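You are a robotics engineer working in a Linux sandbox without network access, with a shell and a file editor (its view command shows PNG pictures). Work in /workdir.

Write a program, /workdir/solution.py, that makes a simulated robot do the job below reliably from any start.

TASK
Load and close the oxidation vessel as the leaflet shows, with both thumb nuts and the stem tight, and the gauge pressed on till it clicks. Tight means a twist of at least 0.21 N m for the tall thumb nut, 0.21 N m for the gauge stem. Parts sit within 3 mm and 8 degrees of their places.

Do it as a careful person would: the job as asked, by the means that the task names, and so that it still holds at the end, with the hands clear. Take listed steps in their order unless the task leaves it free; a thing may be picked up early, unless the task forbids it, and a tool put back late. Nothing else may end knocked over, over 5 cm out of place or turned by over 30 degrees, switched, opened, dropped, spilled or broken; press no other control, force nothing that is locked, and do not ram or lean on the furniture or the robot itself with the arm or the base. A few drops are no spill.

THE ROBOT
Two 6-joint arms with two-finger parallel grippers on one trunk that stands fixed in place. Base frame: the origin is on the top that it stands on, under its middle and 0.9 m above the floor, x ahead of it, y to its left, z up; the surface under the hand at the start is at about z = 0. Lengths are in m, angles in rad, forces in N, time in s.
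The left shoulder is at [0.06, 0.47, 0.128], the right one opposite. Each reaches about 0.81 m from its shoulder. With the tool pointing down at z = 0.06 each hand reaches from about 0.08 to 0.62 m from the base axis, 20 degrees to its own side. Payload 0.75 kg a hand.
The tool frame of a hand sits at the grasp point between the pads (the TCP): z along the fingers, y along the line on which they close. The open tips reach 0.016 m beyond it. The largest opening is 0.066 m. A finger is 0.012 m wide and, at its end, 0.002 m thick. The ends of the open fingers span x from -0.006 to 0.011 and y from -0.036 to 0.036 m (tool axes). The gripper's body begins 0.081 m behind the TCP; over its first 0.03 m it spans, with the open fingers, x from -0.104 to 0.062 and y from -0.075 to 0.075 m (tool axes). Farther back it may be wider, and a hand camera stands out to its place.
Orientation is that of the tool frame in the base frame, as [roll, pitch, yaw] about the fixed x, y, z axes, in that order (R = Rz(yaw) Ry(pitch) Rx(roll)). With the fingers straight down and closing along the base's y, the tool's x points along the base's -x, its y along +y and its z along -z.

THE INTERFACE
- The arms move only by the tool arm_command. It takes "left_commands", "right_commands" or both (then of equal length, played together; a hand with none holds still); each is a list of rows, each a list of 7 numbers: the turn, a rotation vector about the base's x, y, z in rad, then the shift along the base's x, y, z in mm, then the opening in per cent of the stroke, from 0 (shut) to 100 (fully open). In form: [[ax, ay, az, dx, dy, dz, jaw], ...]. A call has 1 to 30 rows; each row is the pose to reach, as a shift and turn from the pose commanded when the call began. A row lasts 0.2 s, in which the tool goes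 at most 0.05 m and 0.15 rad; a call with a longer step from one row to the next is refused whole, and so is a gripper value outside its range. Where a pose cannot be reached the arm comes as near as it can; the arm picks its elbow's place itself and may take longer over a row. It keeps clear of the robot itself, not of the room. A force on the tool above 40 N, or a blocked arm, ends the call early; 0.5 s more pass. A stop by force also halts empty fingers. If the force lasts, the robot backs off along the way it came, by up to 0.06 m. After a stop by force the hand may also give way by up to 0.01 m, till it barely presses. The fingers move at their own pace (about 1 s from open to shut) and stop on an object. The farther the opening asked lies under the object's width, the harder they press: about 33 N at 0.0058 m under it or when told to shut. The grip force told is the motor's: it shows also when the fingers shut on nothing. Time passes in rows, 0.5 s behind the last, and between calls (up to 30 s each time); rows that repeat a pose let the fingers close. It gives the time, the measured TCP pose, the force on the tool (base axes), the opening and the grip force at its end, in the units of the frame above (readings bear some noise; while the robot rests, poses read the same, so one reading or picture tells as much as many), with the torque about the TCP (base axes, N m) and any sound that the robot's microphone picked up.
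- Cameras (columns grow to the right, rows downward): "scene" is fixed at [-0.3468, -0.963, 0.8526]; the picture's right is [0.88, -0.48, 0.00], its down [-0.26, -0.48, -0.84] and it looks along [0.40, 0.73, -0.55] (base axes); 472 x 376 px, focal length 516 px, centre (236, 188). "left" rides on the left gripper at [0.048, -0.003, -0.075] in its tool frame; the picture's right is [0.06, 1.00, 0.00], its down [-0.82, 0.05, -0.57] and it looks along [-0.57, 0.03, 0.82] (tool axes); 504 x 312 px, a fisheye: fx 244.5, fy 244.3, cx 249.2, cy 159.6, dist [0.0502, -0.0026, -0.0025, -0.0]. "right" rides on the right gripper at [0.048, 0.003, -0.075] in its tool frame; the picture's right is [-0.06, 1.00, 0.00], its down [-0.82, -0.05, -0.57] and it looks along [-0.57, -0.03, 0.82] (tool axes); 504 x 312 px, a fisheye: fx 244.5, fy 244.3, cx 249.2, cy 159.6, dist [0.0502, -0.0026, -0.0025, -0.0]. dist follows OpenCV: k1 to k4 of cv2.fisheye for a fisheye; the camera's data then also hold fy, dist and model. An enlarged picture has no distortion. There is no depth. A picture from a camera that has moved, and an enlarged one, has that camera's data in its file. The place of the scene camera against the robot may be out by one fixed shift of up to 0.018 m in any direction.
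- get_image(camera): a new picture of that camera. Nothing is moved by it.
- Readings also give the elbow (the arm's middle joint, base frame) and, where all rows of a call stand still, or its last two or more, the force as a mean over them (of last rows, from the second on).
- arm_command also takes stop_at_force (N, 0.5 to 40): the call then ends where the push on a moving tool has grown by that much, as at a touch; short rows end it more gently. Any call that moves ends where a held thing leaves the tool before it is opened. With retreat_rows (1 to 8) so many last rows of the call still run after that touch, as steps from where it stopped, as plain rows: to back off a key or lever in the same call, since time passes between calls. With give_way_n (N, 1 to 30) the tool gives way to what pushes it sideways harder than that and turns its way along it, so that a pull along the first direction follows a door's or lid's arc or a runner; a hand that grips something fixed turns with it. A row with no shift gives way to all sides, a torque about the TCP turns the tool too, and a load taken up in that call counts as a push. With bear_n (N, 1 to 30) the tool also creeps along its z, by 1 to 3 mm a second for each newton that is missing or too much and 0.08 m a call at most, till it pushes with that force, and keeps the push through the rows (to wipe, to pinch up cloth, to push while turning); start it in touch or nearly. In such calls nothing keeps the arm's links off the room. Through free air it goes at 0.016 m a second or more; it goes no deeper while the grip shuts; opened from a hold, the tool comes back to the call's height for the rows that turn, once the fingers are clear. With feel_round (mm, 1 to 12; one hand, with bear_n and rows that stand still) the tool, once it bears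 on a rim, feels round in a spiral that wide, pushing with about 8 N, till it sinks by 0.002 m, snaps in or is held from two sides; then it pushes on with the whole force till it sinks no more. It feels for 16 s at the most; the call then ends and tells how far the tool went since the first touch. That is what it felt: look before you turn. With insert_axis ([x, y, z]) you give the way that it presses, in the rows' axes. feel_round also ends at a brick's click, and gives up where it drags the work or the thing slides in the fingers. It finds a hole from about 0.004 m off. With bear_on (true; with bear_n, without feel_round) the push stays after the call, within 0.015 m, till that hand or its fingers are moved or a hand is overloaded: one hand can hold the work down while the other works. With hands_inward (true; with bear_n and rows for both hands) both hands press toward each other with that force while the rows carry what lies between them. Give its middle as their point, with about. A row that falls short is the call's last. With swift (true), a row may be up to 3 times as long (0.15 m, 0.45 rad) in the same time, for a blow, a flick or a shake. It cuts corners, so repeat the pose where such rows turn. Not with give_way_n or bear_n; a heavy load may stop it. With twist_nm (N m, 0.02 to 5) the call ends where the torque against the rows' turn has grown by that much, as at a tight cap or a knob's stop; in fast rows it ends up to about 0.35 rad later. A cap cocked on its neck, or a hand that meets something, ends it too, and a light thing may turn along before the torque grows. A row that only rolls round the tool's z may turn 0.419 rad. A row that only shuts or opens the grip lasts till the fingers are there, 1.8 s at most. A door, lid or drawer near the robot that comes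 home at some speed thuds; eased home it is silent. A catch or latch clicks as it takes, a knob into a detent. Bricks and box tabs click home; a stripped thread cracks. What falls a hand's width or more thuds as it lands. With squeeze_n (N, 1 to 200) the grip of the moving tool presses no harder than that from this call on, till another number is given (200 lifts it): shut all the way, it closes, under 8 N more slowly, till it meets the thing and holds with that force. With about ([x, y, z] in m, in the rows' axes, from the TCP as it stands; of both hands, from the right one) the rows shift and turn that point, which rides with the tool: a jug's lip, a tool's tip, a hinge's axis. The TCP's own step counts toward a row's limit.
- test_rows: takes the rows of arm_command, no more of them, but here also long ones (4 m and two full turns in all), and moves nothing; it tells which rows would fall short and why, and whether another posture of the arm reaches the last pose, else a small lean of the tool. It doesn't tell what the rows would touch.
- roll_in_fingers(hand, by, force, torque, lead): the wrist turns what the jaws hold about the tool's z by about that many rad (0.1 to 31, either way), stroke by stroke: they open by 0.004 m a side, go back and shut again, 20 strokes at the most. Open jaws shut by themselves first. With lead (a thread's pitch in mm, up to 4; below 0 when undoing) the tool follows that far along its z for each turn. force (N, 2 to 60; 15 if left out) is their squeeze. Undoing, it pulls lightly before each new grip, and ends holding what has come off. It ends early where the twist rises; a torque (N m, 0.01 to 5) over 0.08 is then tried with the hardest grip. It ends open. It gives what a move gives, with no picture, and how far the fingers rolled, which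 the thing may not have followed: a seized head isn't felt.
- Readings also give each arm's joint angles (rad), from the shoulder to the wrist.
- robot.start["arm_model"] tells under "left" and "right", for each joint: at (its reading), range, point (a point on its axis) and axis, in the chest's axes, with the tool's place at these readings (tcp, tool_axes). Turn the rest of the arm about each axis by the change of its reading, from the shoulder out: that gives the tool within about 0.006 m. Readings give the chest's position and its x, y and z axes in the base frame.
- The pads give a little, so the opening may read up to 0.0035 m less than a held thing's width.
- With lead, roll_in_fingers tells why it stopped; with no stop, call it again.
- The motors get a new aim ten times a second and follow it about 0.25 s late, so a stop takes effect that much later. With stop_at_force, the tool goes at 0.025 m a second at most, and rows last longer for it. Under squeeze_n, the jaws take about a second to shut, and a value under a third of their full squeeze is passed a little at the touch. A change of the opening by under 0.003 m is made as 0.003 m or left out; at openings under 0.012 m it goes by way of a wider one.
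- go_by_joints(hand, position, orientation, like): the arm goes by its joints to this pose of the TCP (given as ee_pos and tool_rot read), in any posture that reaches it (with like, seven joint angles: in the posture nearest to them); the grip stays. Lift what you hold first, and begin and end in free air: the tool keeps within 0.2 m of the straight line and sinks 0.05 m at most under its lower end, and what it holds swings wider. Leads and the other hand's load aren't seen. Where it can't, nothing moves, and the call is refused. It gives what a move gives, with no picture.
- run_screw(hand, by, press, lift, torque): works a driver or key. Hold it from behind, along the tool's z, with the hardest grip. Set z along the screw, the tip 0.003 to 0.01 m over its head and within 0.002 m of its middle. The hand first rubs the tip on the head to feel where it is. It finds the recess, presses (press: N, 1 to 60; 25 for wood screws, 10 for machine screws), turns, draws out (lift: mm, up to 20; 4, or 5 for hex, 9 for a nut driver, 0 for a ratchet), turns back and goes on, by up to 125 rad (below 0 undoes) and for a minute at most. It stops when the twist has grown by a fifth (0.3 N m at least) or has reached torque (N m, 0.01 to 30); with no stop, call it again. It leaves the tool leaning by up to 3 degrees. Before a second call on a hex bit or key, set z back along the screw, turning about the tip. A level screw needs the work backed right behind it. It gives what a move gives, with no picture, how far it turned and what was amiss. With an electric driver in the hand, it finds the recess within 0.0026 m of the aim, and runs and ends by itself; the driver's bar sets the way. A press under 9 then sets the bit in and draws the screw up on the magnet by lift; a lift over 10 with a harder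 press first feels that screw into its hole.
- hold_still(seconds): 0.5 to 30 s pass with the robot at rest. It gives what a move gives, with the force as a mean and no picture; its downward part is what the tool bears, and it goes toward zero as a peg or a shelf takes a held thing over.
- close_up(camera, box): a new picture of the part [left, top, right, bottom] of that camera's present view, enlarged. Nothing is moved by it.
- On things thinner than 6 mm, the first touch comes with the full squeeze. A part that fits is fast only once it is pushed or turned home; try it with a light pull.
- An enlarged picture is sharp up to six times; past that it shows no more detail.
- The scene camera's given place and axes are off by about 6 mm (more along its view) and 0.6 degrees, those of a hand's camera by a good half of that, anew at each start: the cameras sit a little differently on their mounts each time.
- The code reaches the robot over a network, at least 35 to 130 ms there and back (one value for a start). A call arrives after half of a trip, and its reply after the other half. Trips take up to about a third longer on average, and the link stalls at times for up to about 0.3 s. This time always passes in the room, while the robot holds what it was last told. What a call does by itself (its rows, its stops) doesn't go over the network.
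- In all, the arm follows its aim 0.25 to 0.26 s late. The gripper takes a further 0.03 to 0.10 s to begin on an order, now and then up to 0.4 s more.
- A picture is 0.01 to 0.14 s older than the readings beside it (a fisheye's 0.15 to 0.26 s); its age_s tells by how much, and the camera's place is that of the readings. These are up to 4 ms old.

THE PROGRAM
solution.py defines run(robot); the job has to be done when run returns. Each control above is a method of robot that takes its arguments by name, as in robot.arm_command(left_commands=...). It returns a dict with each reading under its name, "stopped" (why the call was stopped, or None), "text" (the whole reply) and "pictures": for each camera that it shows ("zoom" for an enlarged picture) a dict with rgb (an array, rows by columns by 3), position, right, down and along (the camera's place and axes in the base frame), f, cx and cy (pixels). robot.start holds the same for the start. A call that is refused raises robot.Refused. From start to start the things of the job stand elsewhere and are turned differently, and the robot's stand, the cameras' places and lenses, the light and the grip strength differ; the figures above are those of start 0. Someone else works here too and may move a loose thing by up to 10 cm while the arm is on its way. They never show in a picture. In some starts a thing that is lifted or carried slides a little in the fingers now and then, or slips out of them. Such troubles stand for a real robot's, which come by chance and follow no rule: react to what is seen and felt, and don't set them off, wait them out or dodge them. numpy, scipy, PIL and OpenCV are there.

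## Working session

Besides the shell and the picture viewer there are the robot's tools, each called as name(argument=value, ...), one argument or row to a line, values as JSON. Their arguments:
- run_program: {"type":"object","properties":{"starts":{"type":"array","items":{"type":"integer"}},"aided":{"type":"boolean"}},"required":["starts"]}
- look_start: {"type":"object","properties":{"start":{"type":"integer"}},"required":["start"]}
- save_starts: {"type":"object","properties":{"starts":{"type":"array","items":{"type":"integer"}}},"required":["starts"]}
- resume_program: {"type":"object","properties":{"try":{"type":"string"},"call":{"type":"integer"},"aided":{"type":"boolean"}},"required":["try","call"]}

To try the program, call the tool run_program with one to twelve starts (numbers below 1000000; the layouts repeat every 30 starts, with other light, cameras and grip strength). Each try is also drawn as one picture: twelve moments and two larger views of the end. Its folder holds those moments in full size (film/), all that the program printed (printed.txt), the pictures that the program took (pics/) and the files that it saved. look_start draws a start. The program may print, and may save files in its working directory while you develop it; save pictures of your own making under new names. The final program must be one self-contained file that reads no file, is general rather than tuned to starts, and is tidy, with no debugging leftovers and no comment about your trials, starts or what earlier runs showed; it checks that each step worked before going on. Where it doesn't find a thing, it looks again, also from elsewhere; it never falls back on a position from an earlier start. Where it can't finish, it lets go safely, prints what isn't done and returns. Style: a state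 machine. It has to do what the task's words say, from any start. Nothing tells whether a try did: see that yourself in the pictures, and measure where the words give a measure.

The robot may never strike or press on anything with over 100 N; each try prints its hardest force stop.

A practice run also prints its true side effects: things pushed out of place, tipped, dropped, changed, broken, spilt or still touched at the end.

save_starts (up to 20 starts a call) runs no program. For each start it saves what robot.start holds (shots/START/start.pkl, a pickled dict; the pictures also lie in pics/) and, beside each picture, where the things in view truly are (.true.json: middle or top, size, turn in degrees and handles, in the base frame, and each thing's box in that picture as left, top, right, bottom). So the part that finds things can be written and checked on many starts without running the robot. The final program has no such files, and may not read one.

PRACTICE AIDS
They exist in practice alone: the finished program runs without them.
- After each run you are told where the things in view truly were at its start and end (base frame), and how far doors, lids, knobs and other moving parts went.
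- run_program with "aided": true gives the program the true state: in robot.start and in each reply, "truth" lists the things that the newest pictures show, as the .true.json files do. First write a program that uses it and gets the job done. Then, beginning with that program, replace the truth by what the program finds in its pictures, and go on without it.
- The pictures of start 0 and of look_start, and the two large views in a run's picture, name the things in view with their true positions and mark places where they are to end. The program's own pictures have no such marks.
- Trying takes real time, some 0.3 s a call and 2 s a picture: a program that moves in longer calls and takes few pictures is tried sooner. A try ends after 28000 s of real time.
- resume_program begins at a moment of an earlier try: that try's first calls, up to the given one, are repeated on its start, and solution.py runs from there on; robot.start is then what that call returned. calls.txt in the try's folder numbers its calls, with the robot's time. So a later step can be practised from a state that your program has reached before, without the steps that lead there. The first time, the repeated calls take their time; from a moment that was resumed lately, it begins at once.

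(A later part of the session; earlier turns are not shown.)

```bash
cd /workdir && cat src/40_room.py src/50_survey.py
```

```text
# -------------------------------------------------------------------- room

TRUNK = Shape(body(PLAIN, 0, 0, 55, 0, 55, 100, 0, 100),
              *[body(PLAIN, 0, z, 32, z, 32, z + 60, 0, z + 60, at=(30 - 0.3 * z, 0)) for z in range(100, 600, 60)])
ARM_BASE = Shape(body(PLAIN, 0, 0, 102, 0, 102, 10, 72, 10, 72, 80, 55, 80, 55, 165, 0, 165))
TALLEST = 0.275
SIGHT = 0.36


class Thing:
    """A part: its shape and where it is believed to be."""

    def __init__(self, name, shape, pose=None):
        self.name, self.shape, self.pose = name, shape, pose

    @property
    def middle(self):
        return self.pose.at(self.shape.middle)

    @property
    def skin(self):
        return self.pose.at(self.shape.skin())


class Room:
    """What the arms must keep clear of, and the search for poses and ways that do."""

    def __init__(self, arms):
        self.things = [Thing("trunk", TRUNK, Pose())]
        self.things += [Thing("arm base", ARM_BASE, Pose(arm.links.shoulder * [1, 1, 0])) for arm in arms]
        self.leaflet = None

    def distance(self, points, ignore=(), table=True):
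        if self.leaflet is None:
            return points[:, 2] - TALLEST
        ahead, aside, _ = self.leaflet.local(points).T
        gap = np.max([ahead, abs(aside) - 0.23, points[:, 2] - TALLEST], 0)
        if table:
            gap = np.minimum(gap, points[:, 2] + 0.008)
        for thing in self.things:
            if thing.pose is not None and thing not in ignore:
                near = np.linalg.norm(points - thing.middle, axis=1) < thing.shape.size + 0.08
                if near.any():
                    gap[near] = np.minimum(gap[near], thing.shape.distance(thing.pose.local(points[near])))
        return gap

    def clearance(self, arm, pose, opening, load=None, ignore=()):
        """The narrowest gap round the arm; the larger parts of it are given more room."""
        q = arm.links.joints(pose)
        forearm = np.linspace(arm.links.elbow(q), pose.p - arm.links.hand * pose.axis, 8)
        fine = np.vstack(finger_points(opening, (15.5, 9, 2, -6, -16, -28, -42, -58)) + ([] if load is None else [load]))
        spare = np.r_[np.zeros(len(fine)), np.full(len(HAND_BODY), 0.006), np.full(len(forearm), 0.05)]
        points = np.vstack([pose.at(np.vstack([fine, HAND_BODY])), forearm])
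        return (self.distance(points, ignore) - spare).min()

    def way(self, arm, start, goal, load=None, ignore=(), margin=0.015):
        """Corners of a clear way from start to goal: straight if it can be, else over the top."""
        ends = [min(margin, self.clearance(arm, end, arm.opening, load, ignore) - 0.002) for end in (start, goal)]
        for height in (0, 0.07, 0.11, 0.15, 0.19, 0.23, 0.27, 0.31, 0.35):
            for pull in (0, 0.04, 0.1):
                corners = [start, goal]
                if height:
                    tops = [end.moved(max(height - end.p[2], 0) * UP + pull * unit((arm.links.shoulder - end.p) * [1, 1, 0]))
                            for end in corners]
                    corners = [start, *tops, goal]
                elif pull:
                    continue
                poses = [pose for a, b in zip(corners, corners[1:]) for pose in arm.path(a, b, 0.02, 0.25)]
                if all(arm.reaches(pose, -0.06) for pose in poses) and all(
                        self.clearance(arm, pose, arm.opening, load, ignore) > min(
                            margin, *[gap + 0.15 * np.linalg.norm(pose.p - end.p) for gap, end in zip(ends, (start, goal))])
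                        for pose in poses):
                    return corners
        raise Trouble("no clear way for the %s arm" % arm.side)

    def go(self, arm, goal, load=None, ignore=(), speed=0.2, exact=False):
        last = arm.lead_in(goal) if exact else [goal]
        corners = self.way(arm, arm.aimed, last[0], load, ignore)
        poses = [pose for a, b in zip(corners, corners[1:]) if np.linalg.norm(b.p - a.p) > 0 or b is last[0]
                 for pose in arm.path(a, b, 0.2 * speed, 0.125)]
        if not arm.follow(poses + last[1:], rest=1):
            raise Trouble("the %s arm was stopped: %s" % (arm.side, arm.reply["stopped"]))

    def outlooks(self, arm, point, distance):
        """Free poses from which the camera sees the point, each with the slant of that view."""
        sight = np.array([-np.sin(SIGHT), 0, np.cos(SIGHT)])
        for yaw, tilt, roll in itertools.product(np.arange(12) * np.pi / 6, (-0.6, -0.3, 0, 0.2, 0.4, 0.6, 0.85), (0, -0.35, 0.35)):
            R = hand_turn(yaw, tilt, roll)
            pose = Pose(point - R @ (arm.mount.p + distance * sight), R)
            if arm.reaches(pose, 0.08) and self.clearance(arm, pose, 0.066) > 0.02:
                yield pose, np.arccos(-(R @ sight)[2])

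    def look_down(self, arm, point, distances):
        """Takes the camera to where it sees the point from above."""
        choices = [(slant + 0.1 * abs(arm.joints(pose) - arm.q).max() + 0.2 * k, pose)
                   for k, distance in enumerate(distances) for pose, slant in self.outlooks(arm, point, distance)]
        if not choices:
            raise Trouble("the %s camera cannot get over [%.2f, %.2f]" % (arm.side, *point[:2]))
        self.go(arm, min(choices, key=lambda choice: choice[0])[1])

    def park(self, arm):
        self.go(arm, Pose(arm.links.shoulder * [1, 1, 0] + [0.24, 0, 0.33], hand_turn(0, -0.2)))
# ------------------------------------------------------------------ survey

WIDE = (130, 0, 370, 240)


def search(view, shape, rests, stiffness, places=None, keep=3):
    """Fits of a shape, in any of its resting poses, anywhere in the view or near the given pixels."""
    if places is None:
        places = np.array(list(itertools.product(range(42, 504, 84), repeat=2)), float)
    starts = []
    for place, rest in itertools.product(places, rests):
        middle = rest.at(shape.middle)
        if view.ray(place)[2] < -0.4:
            pose = rest.moved(view.on_level(place, middle[2]) - middle)
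            seen = Outline(view, shape, pose, (), 7.0, margin=44)
            if len(seen.pixels) >= 10:
                shift, score = seen.best_shift(view, 44)
                starts.append((score, rest.moved(view.on_level(place + shift, middle[2]) - middle)))
    starts.sort(key=lambda start: -start[0])
    chosen = []
    for score, pose in starts:
        if len(chosen) < keep and all(np.linalg.norm(pose.at(shape.middle) - other.at(shape.middle)) > 0.02
                                      for other in chosen):
            chosen.append(pose)
    return [fit(view, shape, [rest.moved((pose.at(shape.middle) - rest.at(shape.middle)) * [1, 1, 0]) for rest in rests],
                stiffness, tries=2) for pose in chosen]


def calibrate(sightings, arms, vessel):
    """Sets the arms' errors so that all sightings agree on one upright vessel; gives its pose."""
    top = [0, 0, 0.07]
    doubt = np.tile([0.03, 0.02, 0.02, 0.05, 0.05, 0.05, 0.006, 0.006, 0.006], len(arms))

    def misses(x):
        place, errors = upright([x[0], x[1], 0], x[2]), dict(zip(arms, x[3:].reshape(-1, 9)))
        out = [x[3:] / doubt]
        for arm, q, seen in sightings:
            pose = arm.camera(q, errors[arm]) @ seen
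            out += [(pose.at(top) - place.at(top)) / MM, turn_vector(pose.R @ place.R.T) / 0.008]
        return np.concatenate(out)

    x = least_squares(misses, np.r_[vessel.p[:2], vessel.yaw, np.ravel([arm.errors for arm in arms])],
                      loss="soft_l1", x_scale=0.01).x
    for arm, errors in zip(arms, x[3:].reshape(-1, 9)):
        arm.errors = errors
    return upright([x[0], x[1], 0], x[2])
```

```bash
cd /workdir && cat src/60_job.py
```

```text
# --------------------------------------------------------------------- job

SURVEY = {"left": [(0.28, 0.14), (0.08, 0.17), (0.16, 0.38), (0.33, 0.42), (0.5, 0.38), (0.46, 0.15)],
          "right": [(0.48, -0.29), (0.3, -0.3), (0.12, -0.29), (0.08, -0.06), (0.28, -0.04), (0.46, -0.06)]}


def turned(count, span=2 * np.pi, height=0.0):
    return [upright([0, 0, height], span * k / count) for k in range(count)]


class Kind:
    """A kind of part, and how it is held and seated. Lengths are in millimetres.

    width, level: the grip spans so much, so high above the part's bottom.
    deep: how far behind the finger tips it lies. squeeze: in newtons.
    seat: the height of its bottom on its base. entry: the height at which it first meets it.
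    drop: it is let go so far above its seat.
    """

    def __init__(self, shape, width, level, deep, squeeze, seat, entry, drop=0, rest=0, wall=0, room=16):
        self.shape, self.squeeze = shape, squeeze
        self.width, self.level, self.deep, self.seat, self.entry, self.drop, self.rest, self.wall, self.room = (
            np.array([width, level, deep, seat, entry, drop, rest, wall, room]) * MM)

    def hold(self, yaw, tilt=0.0):
        """The tool's pose in the part's frame."""
        R = hand_turn(yaw, tilt)
        return Pose(self.level * UP - R @ [3.5 * MM, self.wall, 15.5 * MM - self.deep], R)


KINDS = {
    "liner": Kind(LINER, 46, 78, 6, 12, seat=20, entry=88),
    "coil": Kind(COIL, 37.6, 71, 3, 6, seat=3, entry=84, drop=15),
    "cover": Kind(COVER, 15, 13.5, 3, 12, seat=80.8, entry=84),
    "spring": Kind(SPRING, 22.4, 9, 4, 6, seat=9, entry=17),
    "ring": Kind(RING, 5.7, 2, 1.5, 12, seat=-13, entry=9, drop=22, rest=16, wall=26.6, room=12),
    "head": Kind(HEAD, 56, 26, 10, 200, seat=92, entry=110),
    "washer": Kind(WASHER, 20, 1, 3.5, 8, seat=98.5, entry=110, drop=3.5, rest=16),
    "nut": Kind(NUT, 27.8, 33, 5, 200, seat=106, entry=110),
    "gasket": Kind(GASKET, 24, 1, 3.5, 8, seat=38.7, entry=50, drop=3.5, rest=16),
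    "stem": Kind(STEM, 18.5, 52, 4, 200, seat=46, entry=50),
    "gauge": Kind(GAUGE, 52, 28, 6, 200, seat=50, entry=61),
}


class Part(Thing):
    """A loose part. It goes on its base, so far along the line of the studs."""

    def __init__(self, name, base, aside=0):
        super().__init__(name, KINDS[name].shape)
        self.kind, self.base, self.aside = KINDS[name], base, aside * MM
        self.board = None
        self.in_hand = None
        self.seated = False

    @property
    def lying(self):
        return self.pose.lean > 0.5

    def seat(self, base, height=0.0):
        """Its place on a base that has the given pose."""
        return base @ Pose([self.aside, 0, self.kind.seat + height])


class Job:
    def __init__(self, robot):
        self.arms = [Arm(robot, side) for side in SURVEY]
        self.room = Room(self.arms)
        self.vessel = Thing("vessel", VESSEL)
        self.shots, self.sightings = [], []
        self.busy = None
        liner, head = Part("liner", self.vessel), Part("head", self.vessel)
        cover, stem = Part("cover", liner), Part("stem", head)
        self.parts = [liner, Part("coil", liner), cover, Part("spring", cover), Part("ring", cover), head,
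                      *[Part(name, self.vessel, x) for name in ("washer", "nut") for x in (STUD, -STUD)],
                      Part("gasket", head), stem, Part("gauge", stem)]
        self.room.things += self.parts

    def use(self, arm):
        """Takes the other arm out of the way."""
        for other in self.arms:
            if other is not arm and self.busy in (None, other):
                self.room.park(other)
        self.busy = arm
        return arm

    def survey(self):
        for arm in self.arms:
            self.use(arm)
            shots = []
            for x, y in SURVEY[arm.side]:
                self.room.look_down(arm, np.array([x, y, 0]), (0.42, 0.48, 0.55))
                shots.append(arm.snap(WIDE))
            arm.find_camera(shots)
            self.shots += [(arm, shot) for shot in shots]

    def calibrate(self):
        rough = spread(0.012, (0.05, 0.05, 0.2))
        fits = [found for arm, shot in self.shots for found in search(arm.view(shot), VESSEL, turned(6, np.pi), rough, keep=1)
                if np.linalg.norm(found.pose.p[:2]) > 0.12]
        self.vessel.pose = max(fits, key=lambda found: found.quality * min(found.count, 400)).pose
        for arm in self.arms[::-1]:
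            self.use(arm)
            point = self.vessel.pose.p * [1, 1, 0] + 0.06 * UP
            poses = [pose for distance in (0.33, 0.39, 0.46) for pose, slant in self.room.outlooks(arm, point, distance)
                     if slant < 0.75]
            angles = np.array([arm.joints(pose) for pose in poses]) * [2, 2, 2, 2, 2, 1]
            chosen = [np.linalg.norm(angles - angles.mean(0), axis=1).argmin()]
            while len(chosen) < 6:
                chosen.append(np.linalg.norm(angles[:, None] - angles[chosen], axis=2).min(1).argmax())
            seen = 0
            for k in chosen[:1] + sorted(chosen[1:], key=lambda k: angles[k, 5]):
                self.room.go(arm, poses[k])
                view = arm.look(self.vessel.skin, 0.03 if seen else 0.05)
                found = fit(view, VESSEL, [self.vessel.pose], spread(0.012 if seen else 0.02, 0.05), tries=6)
                if found.quality > 0.4:
                    seen += 1
                    self.sightings.append((arm, arm.q, view.camera.inverse() @ found.pose))
                    self.vessel.pose = calibrate(self.sightings, self.arms, self.vessel.pose)
            if seen < 3:
                raise Trouble("the %s camera does not find the vessel" % arm.side)
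        self.room.things.append(self.vessel)

    # ---- seeing

    def hiding(self, part, shift=None):
        """The things near a part that may hide some of it."""
        shift = shift or Pose()
        return [(thing.shape, shift @ thing.pose) for thing in [self.vessel] + self.parts
                if thing is not part and thing.pose is not None
                and np.linalg.norm(thing.middle - part.middle) < thing.shape.size + part.shape.size + 0.03]

    def sight(self, arm, part, doubt):
        """Fits a resting part again from where the hand is; False if it is not there."""
        view = arm.look(part.skin, 0.006 + 2.5 * doubt)
        spin = (0.04, 0.04, 10 * doubt) if part.lying else (0.012, 0.012, 10 * doubt)
        found = fit(view, part.shape, [part.pose], spread((doubt, doubt, 2 * MM), spin), self.hiding(part))
        if found.quality > 0.3:
            part.pose = found.pose
        return found.quality > 0.3

    def stack(self):
        """The vessel and all that is seated on it, as one shape."""
        shape = VESSEL
        for part in self.parts:
            if part.seated and part.name != "coil":
                shape = shape.plus(part.shape, self.vessel.pose.inverse() @ part.pose)
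        return shape

    def sight_held(self, arm, part, view, doubt, others=()):
        tool = arm.pose
        stiffness = spread((doubt, 0.5 * MM, doubt), (0.015, 30 * doubt, 0.03), tool.R)
        found = fit(view, part.shape, [tool @ part.in_hand], stiffness, others)
        if found.quality > 0.25:
            part.in_hand = tool.inverse() @ found.pose
        return found.quality > 0.25

    # ---- planning

    def ease(self, arm, tool, opening, load, ignore, back):
        """How well a pose and the way into it suit the arm; below zero they do not."""
        poses = [tool.moved(back * t) for t in (0, 0.3, 1)]
        if not all(arm.reaches(pose) for pose in poses):
            return -1.0
        gap = min(self.room.clearance(arm, pose, opening, load, ignore) for pose in poses)
        q = arm.joints(tool)
        return min(gap / 0.012, 1.0) * (0.4 + min(np.min([q - LOWEST, HIGHEST - q]), 0.6)) if gap > 0 else gap

    def grasps(self, arm, part, tilt):
        """The holds by which the arm can take the part, with their ease."""
        kind, yaws = part.kind, np.arange(24) * np.pi / 12
        if part.lying:
            low = part.pose.R.T @ -UP
            yaws = [np.arctan2(low[1], low[0]) + np.pi * (tilt > 0)]
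        elif part.name == "head":
            yaws = np.array([1, 3, 0.7, 2.7, 1.3, 3.3]) * np.pi / 2
        elif part.board is not None:
            yaws = part.board - part.pose.yaw + np.array([1, 3, 0.85, 2.85, 1.15, 3.15]) * np.pi / 2
        for yaw in yaws:
            tool = part.pose @ kind.hold(yaw, tilt)
            ease = self.ease(arm, tool, min(kind.width + kind.room, 0.066), None, [part], -0.06 * tool.axis)
            if ease > 0:
                yield ease, yaw

    def placings(self, arm, part, in_hand):
        """The seats, turned about their axis, into which the arm can put the part, with their ease."""
        seat = part.seat(upright(part.base.pose.p, part.base.pose.yaw))
        count = 2 if part.name == "head" else 24
        above = max(part.kind.entry - part.kind.seat, 0) + 0.01
        stack = [self.vessel] + [other for other in self.parts if other.seated]
        for k in range(count):
            tool = seat.moved(0, UP * 2 * np.pi * k / count) @ in_hand.inverse()
            ease = self.ease(arm, tool.up(part.kind.drop + 0.004), min(part.kind.width + 0.008, 0.066), None,
                             [part, part.base] + stack * (part.name in ("liner", "coil", "cover", "spring", "ring")), above * UP)
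            if ease > 0:
                yield ease, 2 * np.pi * k / count

    def plan(self, part):
        """The arm and the hold with which the part is best taken and seated."""
        plans = []
        for tilts in ([0], [15, -15], [30, -30], [45, -45]):
            for arm, tilt in itertools.product(self.arms, np.radians(tilts)):
                for ease, yaw in sorted(self.grasps(arm, part, tilt))[-2:]:
                    hold = part.kind.hold(yaw, tilt)
                    best = max(self.placings(arm, part, hold.inverse()), default=None)
                    if best:
                        plans.append((min(ease, best[0]) + 0.3 * (ease + best[0]) + 0.1 * (arm is self.busy)
                                      - 0.6 * abs(tilt), arm, hold))
            if plans and max(plan[0] for plan in plans) > 0.6:
                break
        if not plans:
            raise Trouble("no arm can take the %s to its place" % part.name)
        return max(plans, key=lambda plan: plan[0])[1:]

    def spots(self, part):
        """Free places on the table where a part can be stood, the handiest first."""
        grid = np.array(list(itertools.product(np.arange(0.14, 0.5, 0.025), np.arange(-0.36, 0.45, 0.025), [0])))
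        gap = np.min([self.room.distance(grid + height * UP, [part], table=False) for height in (0.005, 0.04, 0.085)], 0)
        handy = 6 * np.minimum(gap, 0.075) - np.linalg.norm(grid - part.middle, axis=1) - 0.5 * abs(grid[:, 0] - 0.3)
        return [grid[k] for k in np.argsort(-handy) if gap[k] > 0.04]

    def standing(self, arm, part, in_hand, spots):
        """The best upright pose on one of the spots in which the arm can put the part down."""
        best = (0.0, None)
        for rank, spot in enumerate(spots):
            for k in range(12):
                pose = upright(spot, k * np.pi / 6)
                tool = pose @ in_hand.inverse()
                ease = self.ease(arm, tool, part.kind.width + part.kind.room, None, [part], -0.06 * tool.axis) - 0.01 * rank
                if ease > best[0]:
                    best = ease, pose
            if best[0] > 0.7 - 0.02 * rank:
                break
        return best

    def plan_standing(self, part):
        """The arm and the hold with which a lying part is best stood up."""
        plans = []
        spots = part.spots = self.spots(part)[:60:3]
        for arm, side, slant in itertools.product(self.arms, (1, -1), np.radians([0, 20, 35, 50])):
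            tilt = side * (part.pose.lean - slant)
            for ease, yaw in self.grasps(arm, part, tilt):
                hold = part.kind.hold(yaw, tilt)
                best = self.standing(arm, part, hold.inverse(), spots)[0]
                if best > 0:
                    plans.append((min(ease, best) + 0.3 * (ease + best) + 0.1 * (arm is self.busy) - 0.3 * abs(slant - 0.6), arm, hold))
        if not plans:
            raise Trouble("no arm can stand the %s up" % part.name)
        return max(plans, key=lambda plan: plan[0])[1:]

    # ---- handling

    def stand(self, arm, part):
        pose = self.standing(arm, part, part.in_hand, part.spots)[1]
        load = part.in_hand.at(part.shape.skin())
        self.room.go(arm, pose.up(0.025) @ part.in_hand.inverse(), load, speed=0.15, exact=True)
        for doubt in (2 * MM, 1 * MM):
            if not self.sight_held(arm, part, arm.look(arm.pose.at(load)), doubt):
                raise Trouble("the %s has left the hand" % part.name)
            held = arm.pose @ part.in_hand
            log("standing", held.p, np.degrees(held.lean))
            if held.lean < 0.02:
                break
            arm.approach(Pose(pose.p + 0.012 * UP, swing(held.axis, UP) @ held.R) @ part.in_hand.inverse(), 4 * MM)
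        arm.push(-((arm.pose @ part.in_hand).p[2] + 0.007) * UP)
        log("stood", (arm.pose @ part.in_hand).p, np.degrees((arm.pose @ part.in_hand).lean))
        self.release(arm, part)
        part.pose = upright(part.pose.p * [1, 1, 0], part.pose.yaw)

    def grasp(self, arm, part, hold):
        kind = part.kind
        self.use(arm)
        arm.open_to(kind.width + kind.room)
        tool = part.pose @ hold
        near = 0.006 + max((tool.at([0, 0, 15.5 * MM]) - part.skin) @ tool.axis)

        def target(doubt):
            if not self.sight(arm, part, doubt):
                raise Trouble("the %s is not where it was" % part.name)
            if part.name == "head" or part.lying:
                return part.pose @ hold
            return Pose(part.pose.at(kind.level * UP) - tool.R @ hold.local(kind.level * UP), tool.R)

        self.room.go(arm, tool.moved(-(near + 0.035) * tool.axis), exact=True)
        goal = target(0.006)
        for _ in range(3):
            arm.approach(goal.moved(-near * goal.axis), 1.1 * MM, 3)
            goal = target(0.002)
            miss = arm.pose.local(goal.p)
            log("grasp miss", miss * 1000, near)
            if np.hypot(*miss[:2]) < 1.6 * MM:
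                break
        arm.aim = arm.q
        arm.move(arm.pose.moved((miss[2] - 1.2 * MM) * arm.pose.axis), 0.05, rest=1)
        goal = target(0.001)
        miss = arm.pose.local(goal.p)
        log("grasp miss", miss * 1000)
        if miss[2] > 0.8 * MM:
            arm.move(arm.pose.moved(miss[2] * goal.axis))
        arm.open_to(0, squeeze_n=kind.squeeze)
        log("closed", arm.opening, arm.reply[arm.side + "_grip_force"], arm.pose.local(goal.p) * 1000)
        part.in_hand = arm.pose.inverse() @ part.pose
        part.in_hand.p[1] += kind.wall - part.in_hand.at(kind.level * UP)[1]
        arm.move(arm.pose.up(0.04), 0.08, rest=1)
        part.pose = None
        view = arm.look((arm.pose @ part.in_hand).at(part.shape.skin()))
        seen = self.sight_held(arm, part, view, 2 * MM)
        log("held", arm.opening, part.in_hand.at(kind.level * UP) * 1000, np.degrees(turn_vector(part.in_hand.R @ hold.R)))
        if not seen or abs(arm.opening - kind.width) > 0.006:
            raise Trouble("the %s is not in the hand" % part.name)

    def over_seat(self, arm, part, base, height):
        """The tool's pose that holds the part, turned as it is, so high above its seat."""
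        held, seat = arm.pose @ part.in_hand, part.seat(base, height)
        R = swing(held.axis, UP) @ held.R
        if part.name == "head":
            R = turn(UP * wrap(seat.yaw - Pose(R=R).yaw, np.pi)) @ R
        return Pose(seat.p, R) @ part.in_hand.inverse()

    def sight_both(self, arm, part, doubt):
        """Fits the held part and its base in one picture; gives the base's pose as seen from here."""
        held, stack = arm.pose @ part.in_hand, self.stack()
        seat = part.seat(part.base.pose, part.kind.entry - part.kind.seat)
        view = arm.look(np.vstack([held.at(part.shape.skin()), seat.at(0.035 * np.vstack([np.eye(3), -np.eye(3)]))]))
        if not self.sight_held(arm, part, view, doubt / 2, [(stack, self.seen)]):
            raise Trouble("the %s has left the hand" % part.name)
        held = arm.pose @ part.in_hand
        found = fit(view, stack, [self.seen], spread(doubt, 0.01), [(part.shape, held)])
        if found.quality < 0.25:
            raise Trouble("the vessel is not seen")
        self.seen = found.pose
        return self.seen @ self.vessel.pose.inverse() @ part.base.pose

    def carry(self, arm, part):
        _, yaw = max(self.placings(arm, part, part.in_hand))
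        seat = part.seat(upright(part.base.pose.p, part.base.pose.yaw), part.kind.entry - part.kind.seat + 0.012)
        if part.name in ("ring", "head"):
            seat.p[2] = 0.13
        self.room.go(arm, seat.moved(0, yaw * UP) @ part.in_hand.inverse(), part.in_hand.at(part.shape.skin()),
                     speed=0.15, exact=True)
        self.seen = self.vessel.pose

    def align(self, arm, part):
        """Brings the part just over its entry; gives the pose of its base."""
        height = part.kind.entry - part.kind.seat + 0.004
        for k in range(5):
            base = self.sight_both(arm, part, 3 * MM if k == 0 else 1.5 * MM)
            held = arm.pose @ part.in_hand
            miss = part.seat(base, height).p - held.p
            log("miss", miss * 1000, np.degrees(held.lean))
            if k == 4 or np.linalg.norm(miss * [1, 1, 0.1]) < (0.55 + 0.12 * k) * MM and held.lean < 0.02 + 0.005 * k:
                break
            arm.approach(self.over_seat(arm, part, base, height), 0.55 * MM if k else 0.8 * MM, 4, part.in_hand.p)
        return base

    def lower(self, arm, part, base, press=0.004):
        """Lowers the part to its seat; gives how far above that it came to rest."""
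        kind, arm.aim = part.kind, arm.q
        for height in (kind.entry - kind.seat - 0.009, kind.drop):
            if height >= kind.drop:
                way = part.seat(base, height).p[2] - (arm.pose @ part.in_hand).p[2]
                goal = arm.pose.up(way)
                arm.push((way - press * (height == 0)) * UP)
                log("lowered", (arm.pose.p - goal.p) * 1000, arm.reply[arm.side + "_wrist_force"])
                base = self.sight_both(arm, part, 2 * MM)
                log("  seen", ((arm.pose @ part.in_hand).p - part.seat(base).p) * 1000)
                if arm.pose.p[2] - goal.p[2] > 0.004:
                    break
        return arm.pose.p[2] - goal.p[2]

    def release(self, arm, part):
        part.pose = arm.pose @ part.in_hand
        arm.open_to(part.kind.width + part.kind.room / 2, squeeze_n=200)
        part.in_hand = None
        tool = arm.pose
        arm.move(tool.moved(-0.04 * tool.axis), 0.08)
        arm.open_to(0.066)

    def inspect(self, arm, part):
        """Where the part lies against its seat, in the vessel's frame."""
        stack = self.stack()
        shift = self.seen @ self.vessel.pose.inverse()
        seat = part.seat(shift @ upright(part.base.pose.p, part.base.pose.yaw))
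        view = arm.look(np.vstack([seat.at(part.shape.skin()), seat.at(0.035 * np.vstack([np.eye(3), -np.eye(3)]))]))
        vessel = fit(view, stack, [self.seen], spread(3 * MM, 0.01), [(part.shape, seat)]).pose
        seat = part.seat(vessel @ self.vessel.pose.inverse() @ upright(part.base.pose.p, part.base.pose.yaw))
        found = fit(view, part.shape, [seat], spread((2 * MM, 2 * MM, 5 * MM), (0.05, 0.05, 0.03)), [(stack, vessel)], tries=6)
        part.pose = self.vessel.pose @ vessel.inverse() @ found.pose
        log("inspect", part.name, found.quality, seat.local(found.pose.p) * 1000, np.degrees(found.pose.lean), "z", part.pose.p[2])
        return found
```

```bash
cd /workdir && cat exp/hooks.py exp/e10.py dev/build.py dev/lib.py dev/show.py dev/t_plan.py; ls shots | head -40; ls shots/0 shots/0/pics; ls cal
```

```text
import pickle,base64,time,os
np.set_printoptions(precision=4,suppress=True,linewidth=200)
DEV=dict(n=0,fits=[],calls=0,log=open('log.txt','w'),robot=None)
def log(*a): print('[%d]'%DEV['calls'],*a,file=DEV['log'],flush=True)
class Spy:
    def __init__(s,robot): s.robot=robot; s.start=robot.start; s.Refused=robot.Refused; s.truth={}; s.note(robot.start)
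    def note(s,r):
        seen={}
        for t in r.get('truth',[]): seen.setdefault(t['name'],[]).append(t)
        s.truth.update(seen); s.latest=seen
    def __getattr__(s,name):
        def call(**k):
            r=getattr(s.robot,name)(**k); DEV['calls']+=1; s.note(r)
            if r.get('stopped'): log('STOP',name,r['stopped'])
            for key,val in r.items():
                if 'reach' in key or 'sound' in key or 'heard' in key or 'short' in key: log('NOTE',name,key,val)
            return r
        return call
    def __getstate__(s): return {}
    def __setstate__(s,d): pass
def shape_name(shape): return next((k for k,v in globals().items() if v is shape),'mix')
_fit=fit
def fit(view,shape,guesses,stiffness,others=(),tries=4):
    f=_fit(view,shape,guesses,stiffness,others,tries)
    if tries>2:
        DEV['n']+=1; nm='f%03d_%s'%(DEV['n'],shape_name(shape)); os.makedirs('fits',exist_ok=True)
        g=min(guesses,key=lambda g:np.linalg.norm(turn_vector(f.pose.R@g.R.T)))
        log(nm,'q %.2f n %d'%(f.quality,f.count),'p',np.round(f.pose.p*1000,1),'d',np.round((f.pose.at(shape.middle)-g.at(shape.middle))*1000,1),'lean %.1f'%np.degrees(f.pose.lean))
        P=lambda p:(p.p,p.R)
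        pickle.dump(dict(png=cv2.imencode('.png',view.rgb)[1],f=view.f,centre=view.centre,free=np.packbits(view.free),camera=P(view.camera),shape=shape_name(shape),bodies=shape.bodies,guesses=[P(g) for g in guesses],stiffness=stiffness,others=[(o.bodies,P(p)) for o,p in others],pose=P(f.pose),quality=f.quality,truth=getattr(DEV['robot'],'latest',None)),open('fits/%s.pkl'%nm,'wb'))
    return f
def spy(robot): DEV['robot']=Spy(robot); return DEV['robot']
NAMES={'liner':'glass liner','coil':'copper coil','cover':'white liner cover','spring':'hold-down spring','ring':'black seal ring','head':'steel vessel head','washer':'steel washer','nut':'tall thumb nut','gasket':'copper gasket','stem':'gauge stem','gauge':'pressure gauge'}
def use_truth(job,truth):
    t=truth['leaflet'][0]; L=upright([*t['centre'][:2],0],np.radians(t['yaw']))
    job.room.leaflet=Pose(L.at([0,-.0965,0]),L.R@turn(-np.pi/2*UP)@turn([0,-.42,0]))
    used={}
    for p in job.parts:
        T=truth.get(NAMES[p.name],[]); k=used[p.name]=used.get(p.name,-1)+1
        if k>=len(T): continue
        t=T[k]
        if t['tilt']==0: p.pose=upright([*t['centre'][:2],t['foot_top_z'][0]],np.radians(t['yaw']))
        else:
            best=None
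            for arm,shot in job.shots:
                v=arm.view(shot)
                if v.sees(v.pixel(np.array(t['centre']))):
                    gs=[Pose(t['centre']-R@p.shape.middle,R) for R in[turn(a*UP)@turn([0,np.radians(t['tilt']),0]) for a in np.arange(0,6.28,.3)]]
                    f=_fit(v,p.shape,gs,spread(.004,.1),tries=4)
                    if best is None or f.quality*f.count>best.quality*best.count: best=f
            p.pose=best.pose
        if p.kind.rest: p.board=np.radians(truth['peg board' if p.name=='gasket' else 'rib board'][0]['yaw'])
    add_boards(job,truth)
def dump(x):
    if isinstance(x,Pose): return ('Pose',x.p,x.R)
    if isinstance(x,Arm): return ('Arm',x.side)
    if isinstance(x,(list,tuple)): return ('L',[dump(y) for y in x])
    if x is None or isinstance(x,(int,float,str,bool,np.ndarray,np.floating,np.bool_)): return ('V',x)
    if isinstance(x,dict) and 'rgb' in x: return ('Pic',{**x,'rgb':cv2.imencode('.jpg',x['rgb'],[1,92])[1]})
    return None
def undump(d,job):
    k=d[0]
    if k=='Pic': return {**d[1],'rgb':cv2.imdecode(d[1]['rgb'],1)}
    return Pose(d[1],d[2]) if k=='Pose' else next(a for a in job.arms if a.side==d[1]) if k=='Arm' else [undump(y,job) for y in d[1]] if k=='L' else d[1]
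def owners(job): return [job,job.room,job.vessel,*job.arms,*job.parts]
SKIP={'arms','parts','things','shape','kind','base','name'}
def checkpoint(job,tag):
    D=[{k:dump(v) for k,v in vars(o).items() if k not in SKIP and dump(v) is not None and not(k=='shots' and not tag.startswith('cal'))} for o in owners(job)]
    S={k:v for k,v in job.arms[0].robot.start.items() if k!='truth'}; S['pictures']={k:{**p,'rgb':None} for k,p in S['pictures'].items()}
    pickle.dump((DEV['calls'],S,D,DEV['robot'].truth),open('cp_%s.pkl'%tag,'wb')); log('CHECKPOINT',tag,DEV['calls'])
def restore(robot):
    r=spy(robot); fresh=robot.start['clock']<.01
    for blob in globals().get('STATES',[]):
        calls,S,D,truth=pickle.loads(base64.b64decode(blob))
        if not fresh or np.allclose(S['right_ee_pos'],robot.start['right_ee_pos'],atol=.001): break
    else: return Job(r),r
    r.truth=truth
    if not fresh: DEV['calls'],r.start=calls,S
    job=Job(r)
    for o,d in zip(owners(job),D):
        for k,v in d.items():
            if not(fresh and k in('q','aim','slack','opening','jaw','reply','busy')): setattr(o,k,undump(v,job))
    if job.vessel.pose is not None and job.vessel not in job.room.things: job.room.things.append(job.vessel)
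    add_boards(job,truth)
    return job,r
def add_boards(job,truth):
    for nm,L,W,H in(('rib board',190,76,8),('peg board',220,60,8)):
        if nm in truth and not any(t.name==nm for t in job.room.things):
            t=truth[nm][0]; job.room.things.append(Thing(nm,Shape(*[body(PLAIN,0,0,W/2+3,0,W/2+3,1,0,1,at=(x,0)) for x in np.linspace(W/2-L/2,L/2-W/2,6)]),upright([*t['centre'][:2],0],np.radians(t['yaw']))))
_follow=Arm.follow
def follow(self,poses,*a,**k):
    q0=self.q; ok=_follow(self,poses,*a,**k); g=poses[-1]; e=turn_vector(self.pose.R@g.R.T)
    if np.linalg.norm(e)>.035: log('      big miss',self.side,((self.pose.p-g.p)*1000).round(1),np.degrees(e).round(1),'q0',q0.round(2),'q',self.q.round(2),'dq',((self.q-self.joints(g))*1000).round())
    return ok
Arm.follow=follow
def refresh(job,p,arm,old):
    job.room.look_down(arm,old.p*[1,1,0],(.3,.36,.42)); arm.snap(WIDE)
    T=DEV['robot'].latest.get(NAMES[p.name],[]); log('REFIND',T)
    t=min(T,key=lambda t:np.linalg.norm(t['centre']-old.p))
    p.pose=old.moved(np.r_[(t['centre']-old.at(p.shape.middle))[:2],0])
def take(job,p):
    for k in range(2):
        arm,hold=(job.plan_standing if p.lying else job.plan)(p); log('PLAN',p.name,arm.side,np.degrees(np.pi-hold.lean).round(),arm.joints(p.pose@hold).round(2)); old=p.pose
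        try: job.grasp(arm,p,hold); return arm
        except Trouble as e:
            if 'not where' not in str(e) or k: raise
            refresh(job,p,arm,old)
def bring(job,p,tag):
    if p.lying: job.stand(take(job,p),p); checkpoint(job,tag+'_stood')
    arm=take(job,p); job.carry(arm,p)
    base=job.align(arm,p); checkpoint(job,tag+'_aligned'); return arm,base
def do_part(job,p,tag):
    arm,base=bring(job,p,tag)
    job.lower(arm,p,base); job.release(arm,p); job.inspect(arm,p); p.seated=True; checkpoint(job,tag)
    log('TRUTH',DEV['robot'].latest.get(NAMES[p.name]))
def tz(p): 
    T=DEV['robot'].latest.get(NAMES[p.name],[]); return [(t['centre'],t['yaw'],t['tilt'],t['foot_top_z']) for t in T]
def screw(job,p,tag):
    arm,base=bring(job,p,tag); arm.aim=arm.q
    for d in (.010,.006):
        arm.push(-d*UP); base=job.sight_both(arm,p,2*MM)
        log('pushed',((arm.pose@p.in_hand).p-p.seat(base).p)*1000,arm.reply[arm.side+'_wrist_force'],tz(p))
    checkpoint(job,tag+'_on')
    for k in range(10):
        r=arm.read(arm.robot.roll_in_fingers(hand=arm.side,by=6.3,lead=1.25,torque=.3)); arm.aim=arm.q
        log('ROLL',arm.pose.p,arm.q.round(2),arm.opening,{k:v for k,v in r.items() if not k.startswith(('left_','right_','chest','truth','text','pictures'))})
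        arm.look(p.seat(base).at(p.shape.skin()),.02); log('   ',tz(p))
        if 'tight' in r['text'] or r['stopped']: break
    print(r['text'][-600:])
    arm.jaw=100.; arm.open_to(p.kind.width+.016); arm.move(arm.pose.up(.04),.08,rest=1); job.inspect(arm,p); p.seated=True; checkpoint(job,tag)
def run(robot):
    job,r=restore(robot)
    try:
        if job.vessel.pose is None:
            job.survey(); job.calibrate(); use_truth(job,r.truth); checkpoint(job,'cal')
        x=robot.start['right_ee_pos'][0]
        todo=[0,2,3,4,5,6,8] if abs(x-.2852)<.002 else [5,10,11] if abs(x-.3457)<.002 else [6,8]
        if todo[0]: KINDS['head'].seat=.088
        if todo[0]==6: KINDS['washer'].seat=.088; KINDS['washer'].drop=.012
        for i in todo:
            p=job.parts[i]
            if not p.seated: (screw if p.name in('nut','stem') else do_part)(job,p,'p%d'%i)
    except Trouble as e: print('TROUBLE',e)
import sys,glob,base64,pickle
# usage: build.py [extra files...]  -> solution.py = src/*.py + extras
parts=[open(f).read().strip('\n') for f in sorted(glob.glob('/workdir/src/*.py'))]
for f in sys.argv[1:]:
    parts.append('STATES=globals().get("STATES",[])+[%r]'%base64.b64encode(open(f,'rb').read()) if f.endswith('.pkl') else open(f).read().strip('\n'))
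open('/workdir/solution.py','w').write('\n\n\n'.join(parts)+'\n')
compile(open('/workdir/solution.py').read(),'solution.py','exec')
import pickle,glob,sys,os,json,time
for _f in sorted(glob.glob('/workdir/src/*.py')): exec(compile(open(_f).read(),_f,'exec'))
sys.path.insert(0,'/workdir/dev')
from mont import mont
np.set_printoptions(precision=4,suppress=True,linewidth=200)
def rpy(v): return Rotation.from_euler('xyz',v).as_matrix()
def rawcam(p): return Pose(p['position'],Rotation.from_matrix(np.array([p['right'],p['down'],p['along']]).T).as_matrix())
def overlay(v,items,sc=1,gamma=1.0,crop=False):
    im=(255*(v.rgb[:,:,::-1]/255.)**gamma).astype(np.uint8)
    im=cv2.resize(im,None,fx=sc,fy=sc,interpolation=cv2.INTER_CUBIC); U=[]
    for k,it in enumerate(items):
        o=Outline(v,*it,spacing=4/sc**.5); U.append(o.pixels)
        for p,w,l in zip(o.pixels,o.warm,o.light):
            x,y=np.round((p+.5)*sc-.5).astype(int)
            cv2.rectangle(im,(x,y),(x,y),(255,0,255) if w else (255,255,0) if l else [(0,230,0),(0,0,255)][k%2],-1)
    if crop and len(np.vstack(U)):
        U=np.vstack(U)*sc; a=np.maximum(U.min(0)-20,0).astype(int); b=(U.max(0)+20).astype(int); im=im[a[1]:b[1],a[0]:b[0]]
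    return im
def load_survey(d):
    X=pickle.load(open(d+'/survey.pkl','rb')); S,M,shots=X[:3]
    class R: start=S
    arms={s:Arm(R,s) for s in('left','right')}
    for s,a in arms.items(): a.find_camera([sh for t,sh in shots if t==s])
    if len(X)>3:
        for s,a in arms.items(): a.errors=X[3][s]
    return S,arms,shots,X[4:]
# show.py RUN cols width fit-numbers...  : overlays of logged fits
exec(open('/workdir/dev/lib.py').read())
def load_fit(f):
    d=pickle.load(open(f,'rb')); c=d['centre']+.5
    v=View(dict(rgb=cv2.imdecode(d['png'],1),f=d['f'],cx=c[0],cy=c[1]),Pose(*d['camera'])); v.free=np.unpackbits(d['free']).reshape(504,504)
    d['view']=v; d['S']=Shape(*d['bodies']); d['O']=[(Shape(*b),Pose(*p)) for b,p in d['others']]; d['G']=[Pose(*g) for g in d['guesses']]; d['P']=Pose(*d['pose'])
    return d
def rundir(r): return sorted(glob.glob('/workdir/runs/%s*'%r))[-1]
if __name__=='__main__':
    R=rundir(sys.argv[1]); ims=[]
    for n in sys.argv[4:]:
        raw=n.endswith('r'); ds=[load_fit(glob.glob(R+'/fits/f%03d_*'%int(k))[0]) for k in n.rstrip('r').split('+')]
        sc=max(1,int(sys.argv[3])/504)
        im=overlay(ds[0]['view'],[] if raw else [(d['S'],d['P'],d['O']) for d in ds],sc,gamma=.85)
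        cv2.putText(im,'%s q%.2f'%(n,ds[0]['quality']),(5,20),0,.7,(0,0,255),2); ims.append(im)
    mont(ims,'/workdir/view/m.png',int(sys.argv[2]),w=int(sys.argv[3]))
exec(open('/workdir/dev/lib.py').read()); os.chdir('/tmp'); exec(open('/workdir/exp/hooks.py').read())
for f in sys.argv[1:]:
    blob=open('/workdir/'+f,'rb').read(); STATES=[base64.b64encode(blob)]
    class R: start=pickle.loads(blob)[1]; Refused=None
    job,r=restore(R)
    for p in job.parts:
        t=time.time()
        try:
            if p.lying:
                arm,hold=job.plan_standing(p); tool=p.pose@hold; p.pose=job.standing(arm,p,hold.inverse(),p.spots)[1]
                print(' stand',p.name,arm.side,arm.joints(tool).round(2),np.degrees(np.pi-hold.lean).round(),p.pose.p,round(time.time()-t,1))
            arm,hold=job.plan(p); tool=p.pose@hold; print(p.name,arm.side,arm.joints(tool).round(2),np.degrees(np.pi-hold.lean).round(),round(time.time()-t,1))
        except Trouble as e: print(e)
        p.pose=p.seat(p.base.pose); p.seated=True
0
1
10
11
12
13
14
15
16
17
18
19
2
20
21
22
23
24
25
26
27
28
29
3
4
5
6
7
8
9
shots/0:
pics
start.pkl

shots/0/pics:
000_left.json
000_left.png
000_left.true.json
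000_right.json
000_right.png
000_right.true.json
000_scene.json
000_scene.png
000_scene.true.json
0.pkl
4.pkl
```

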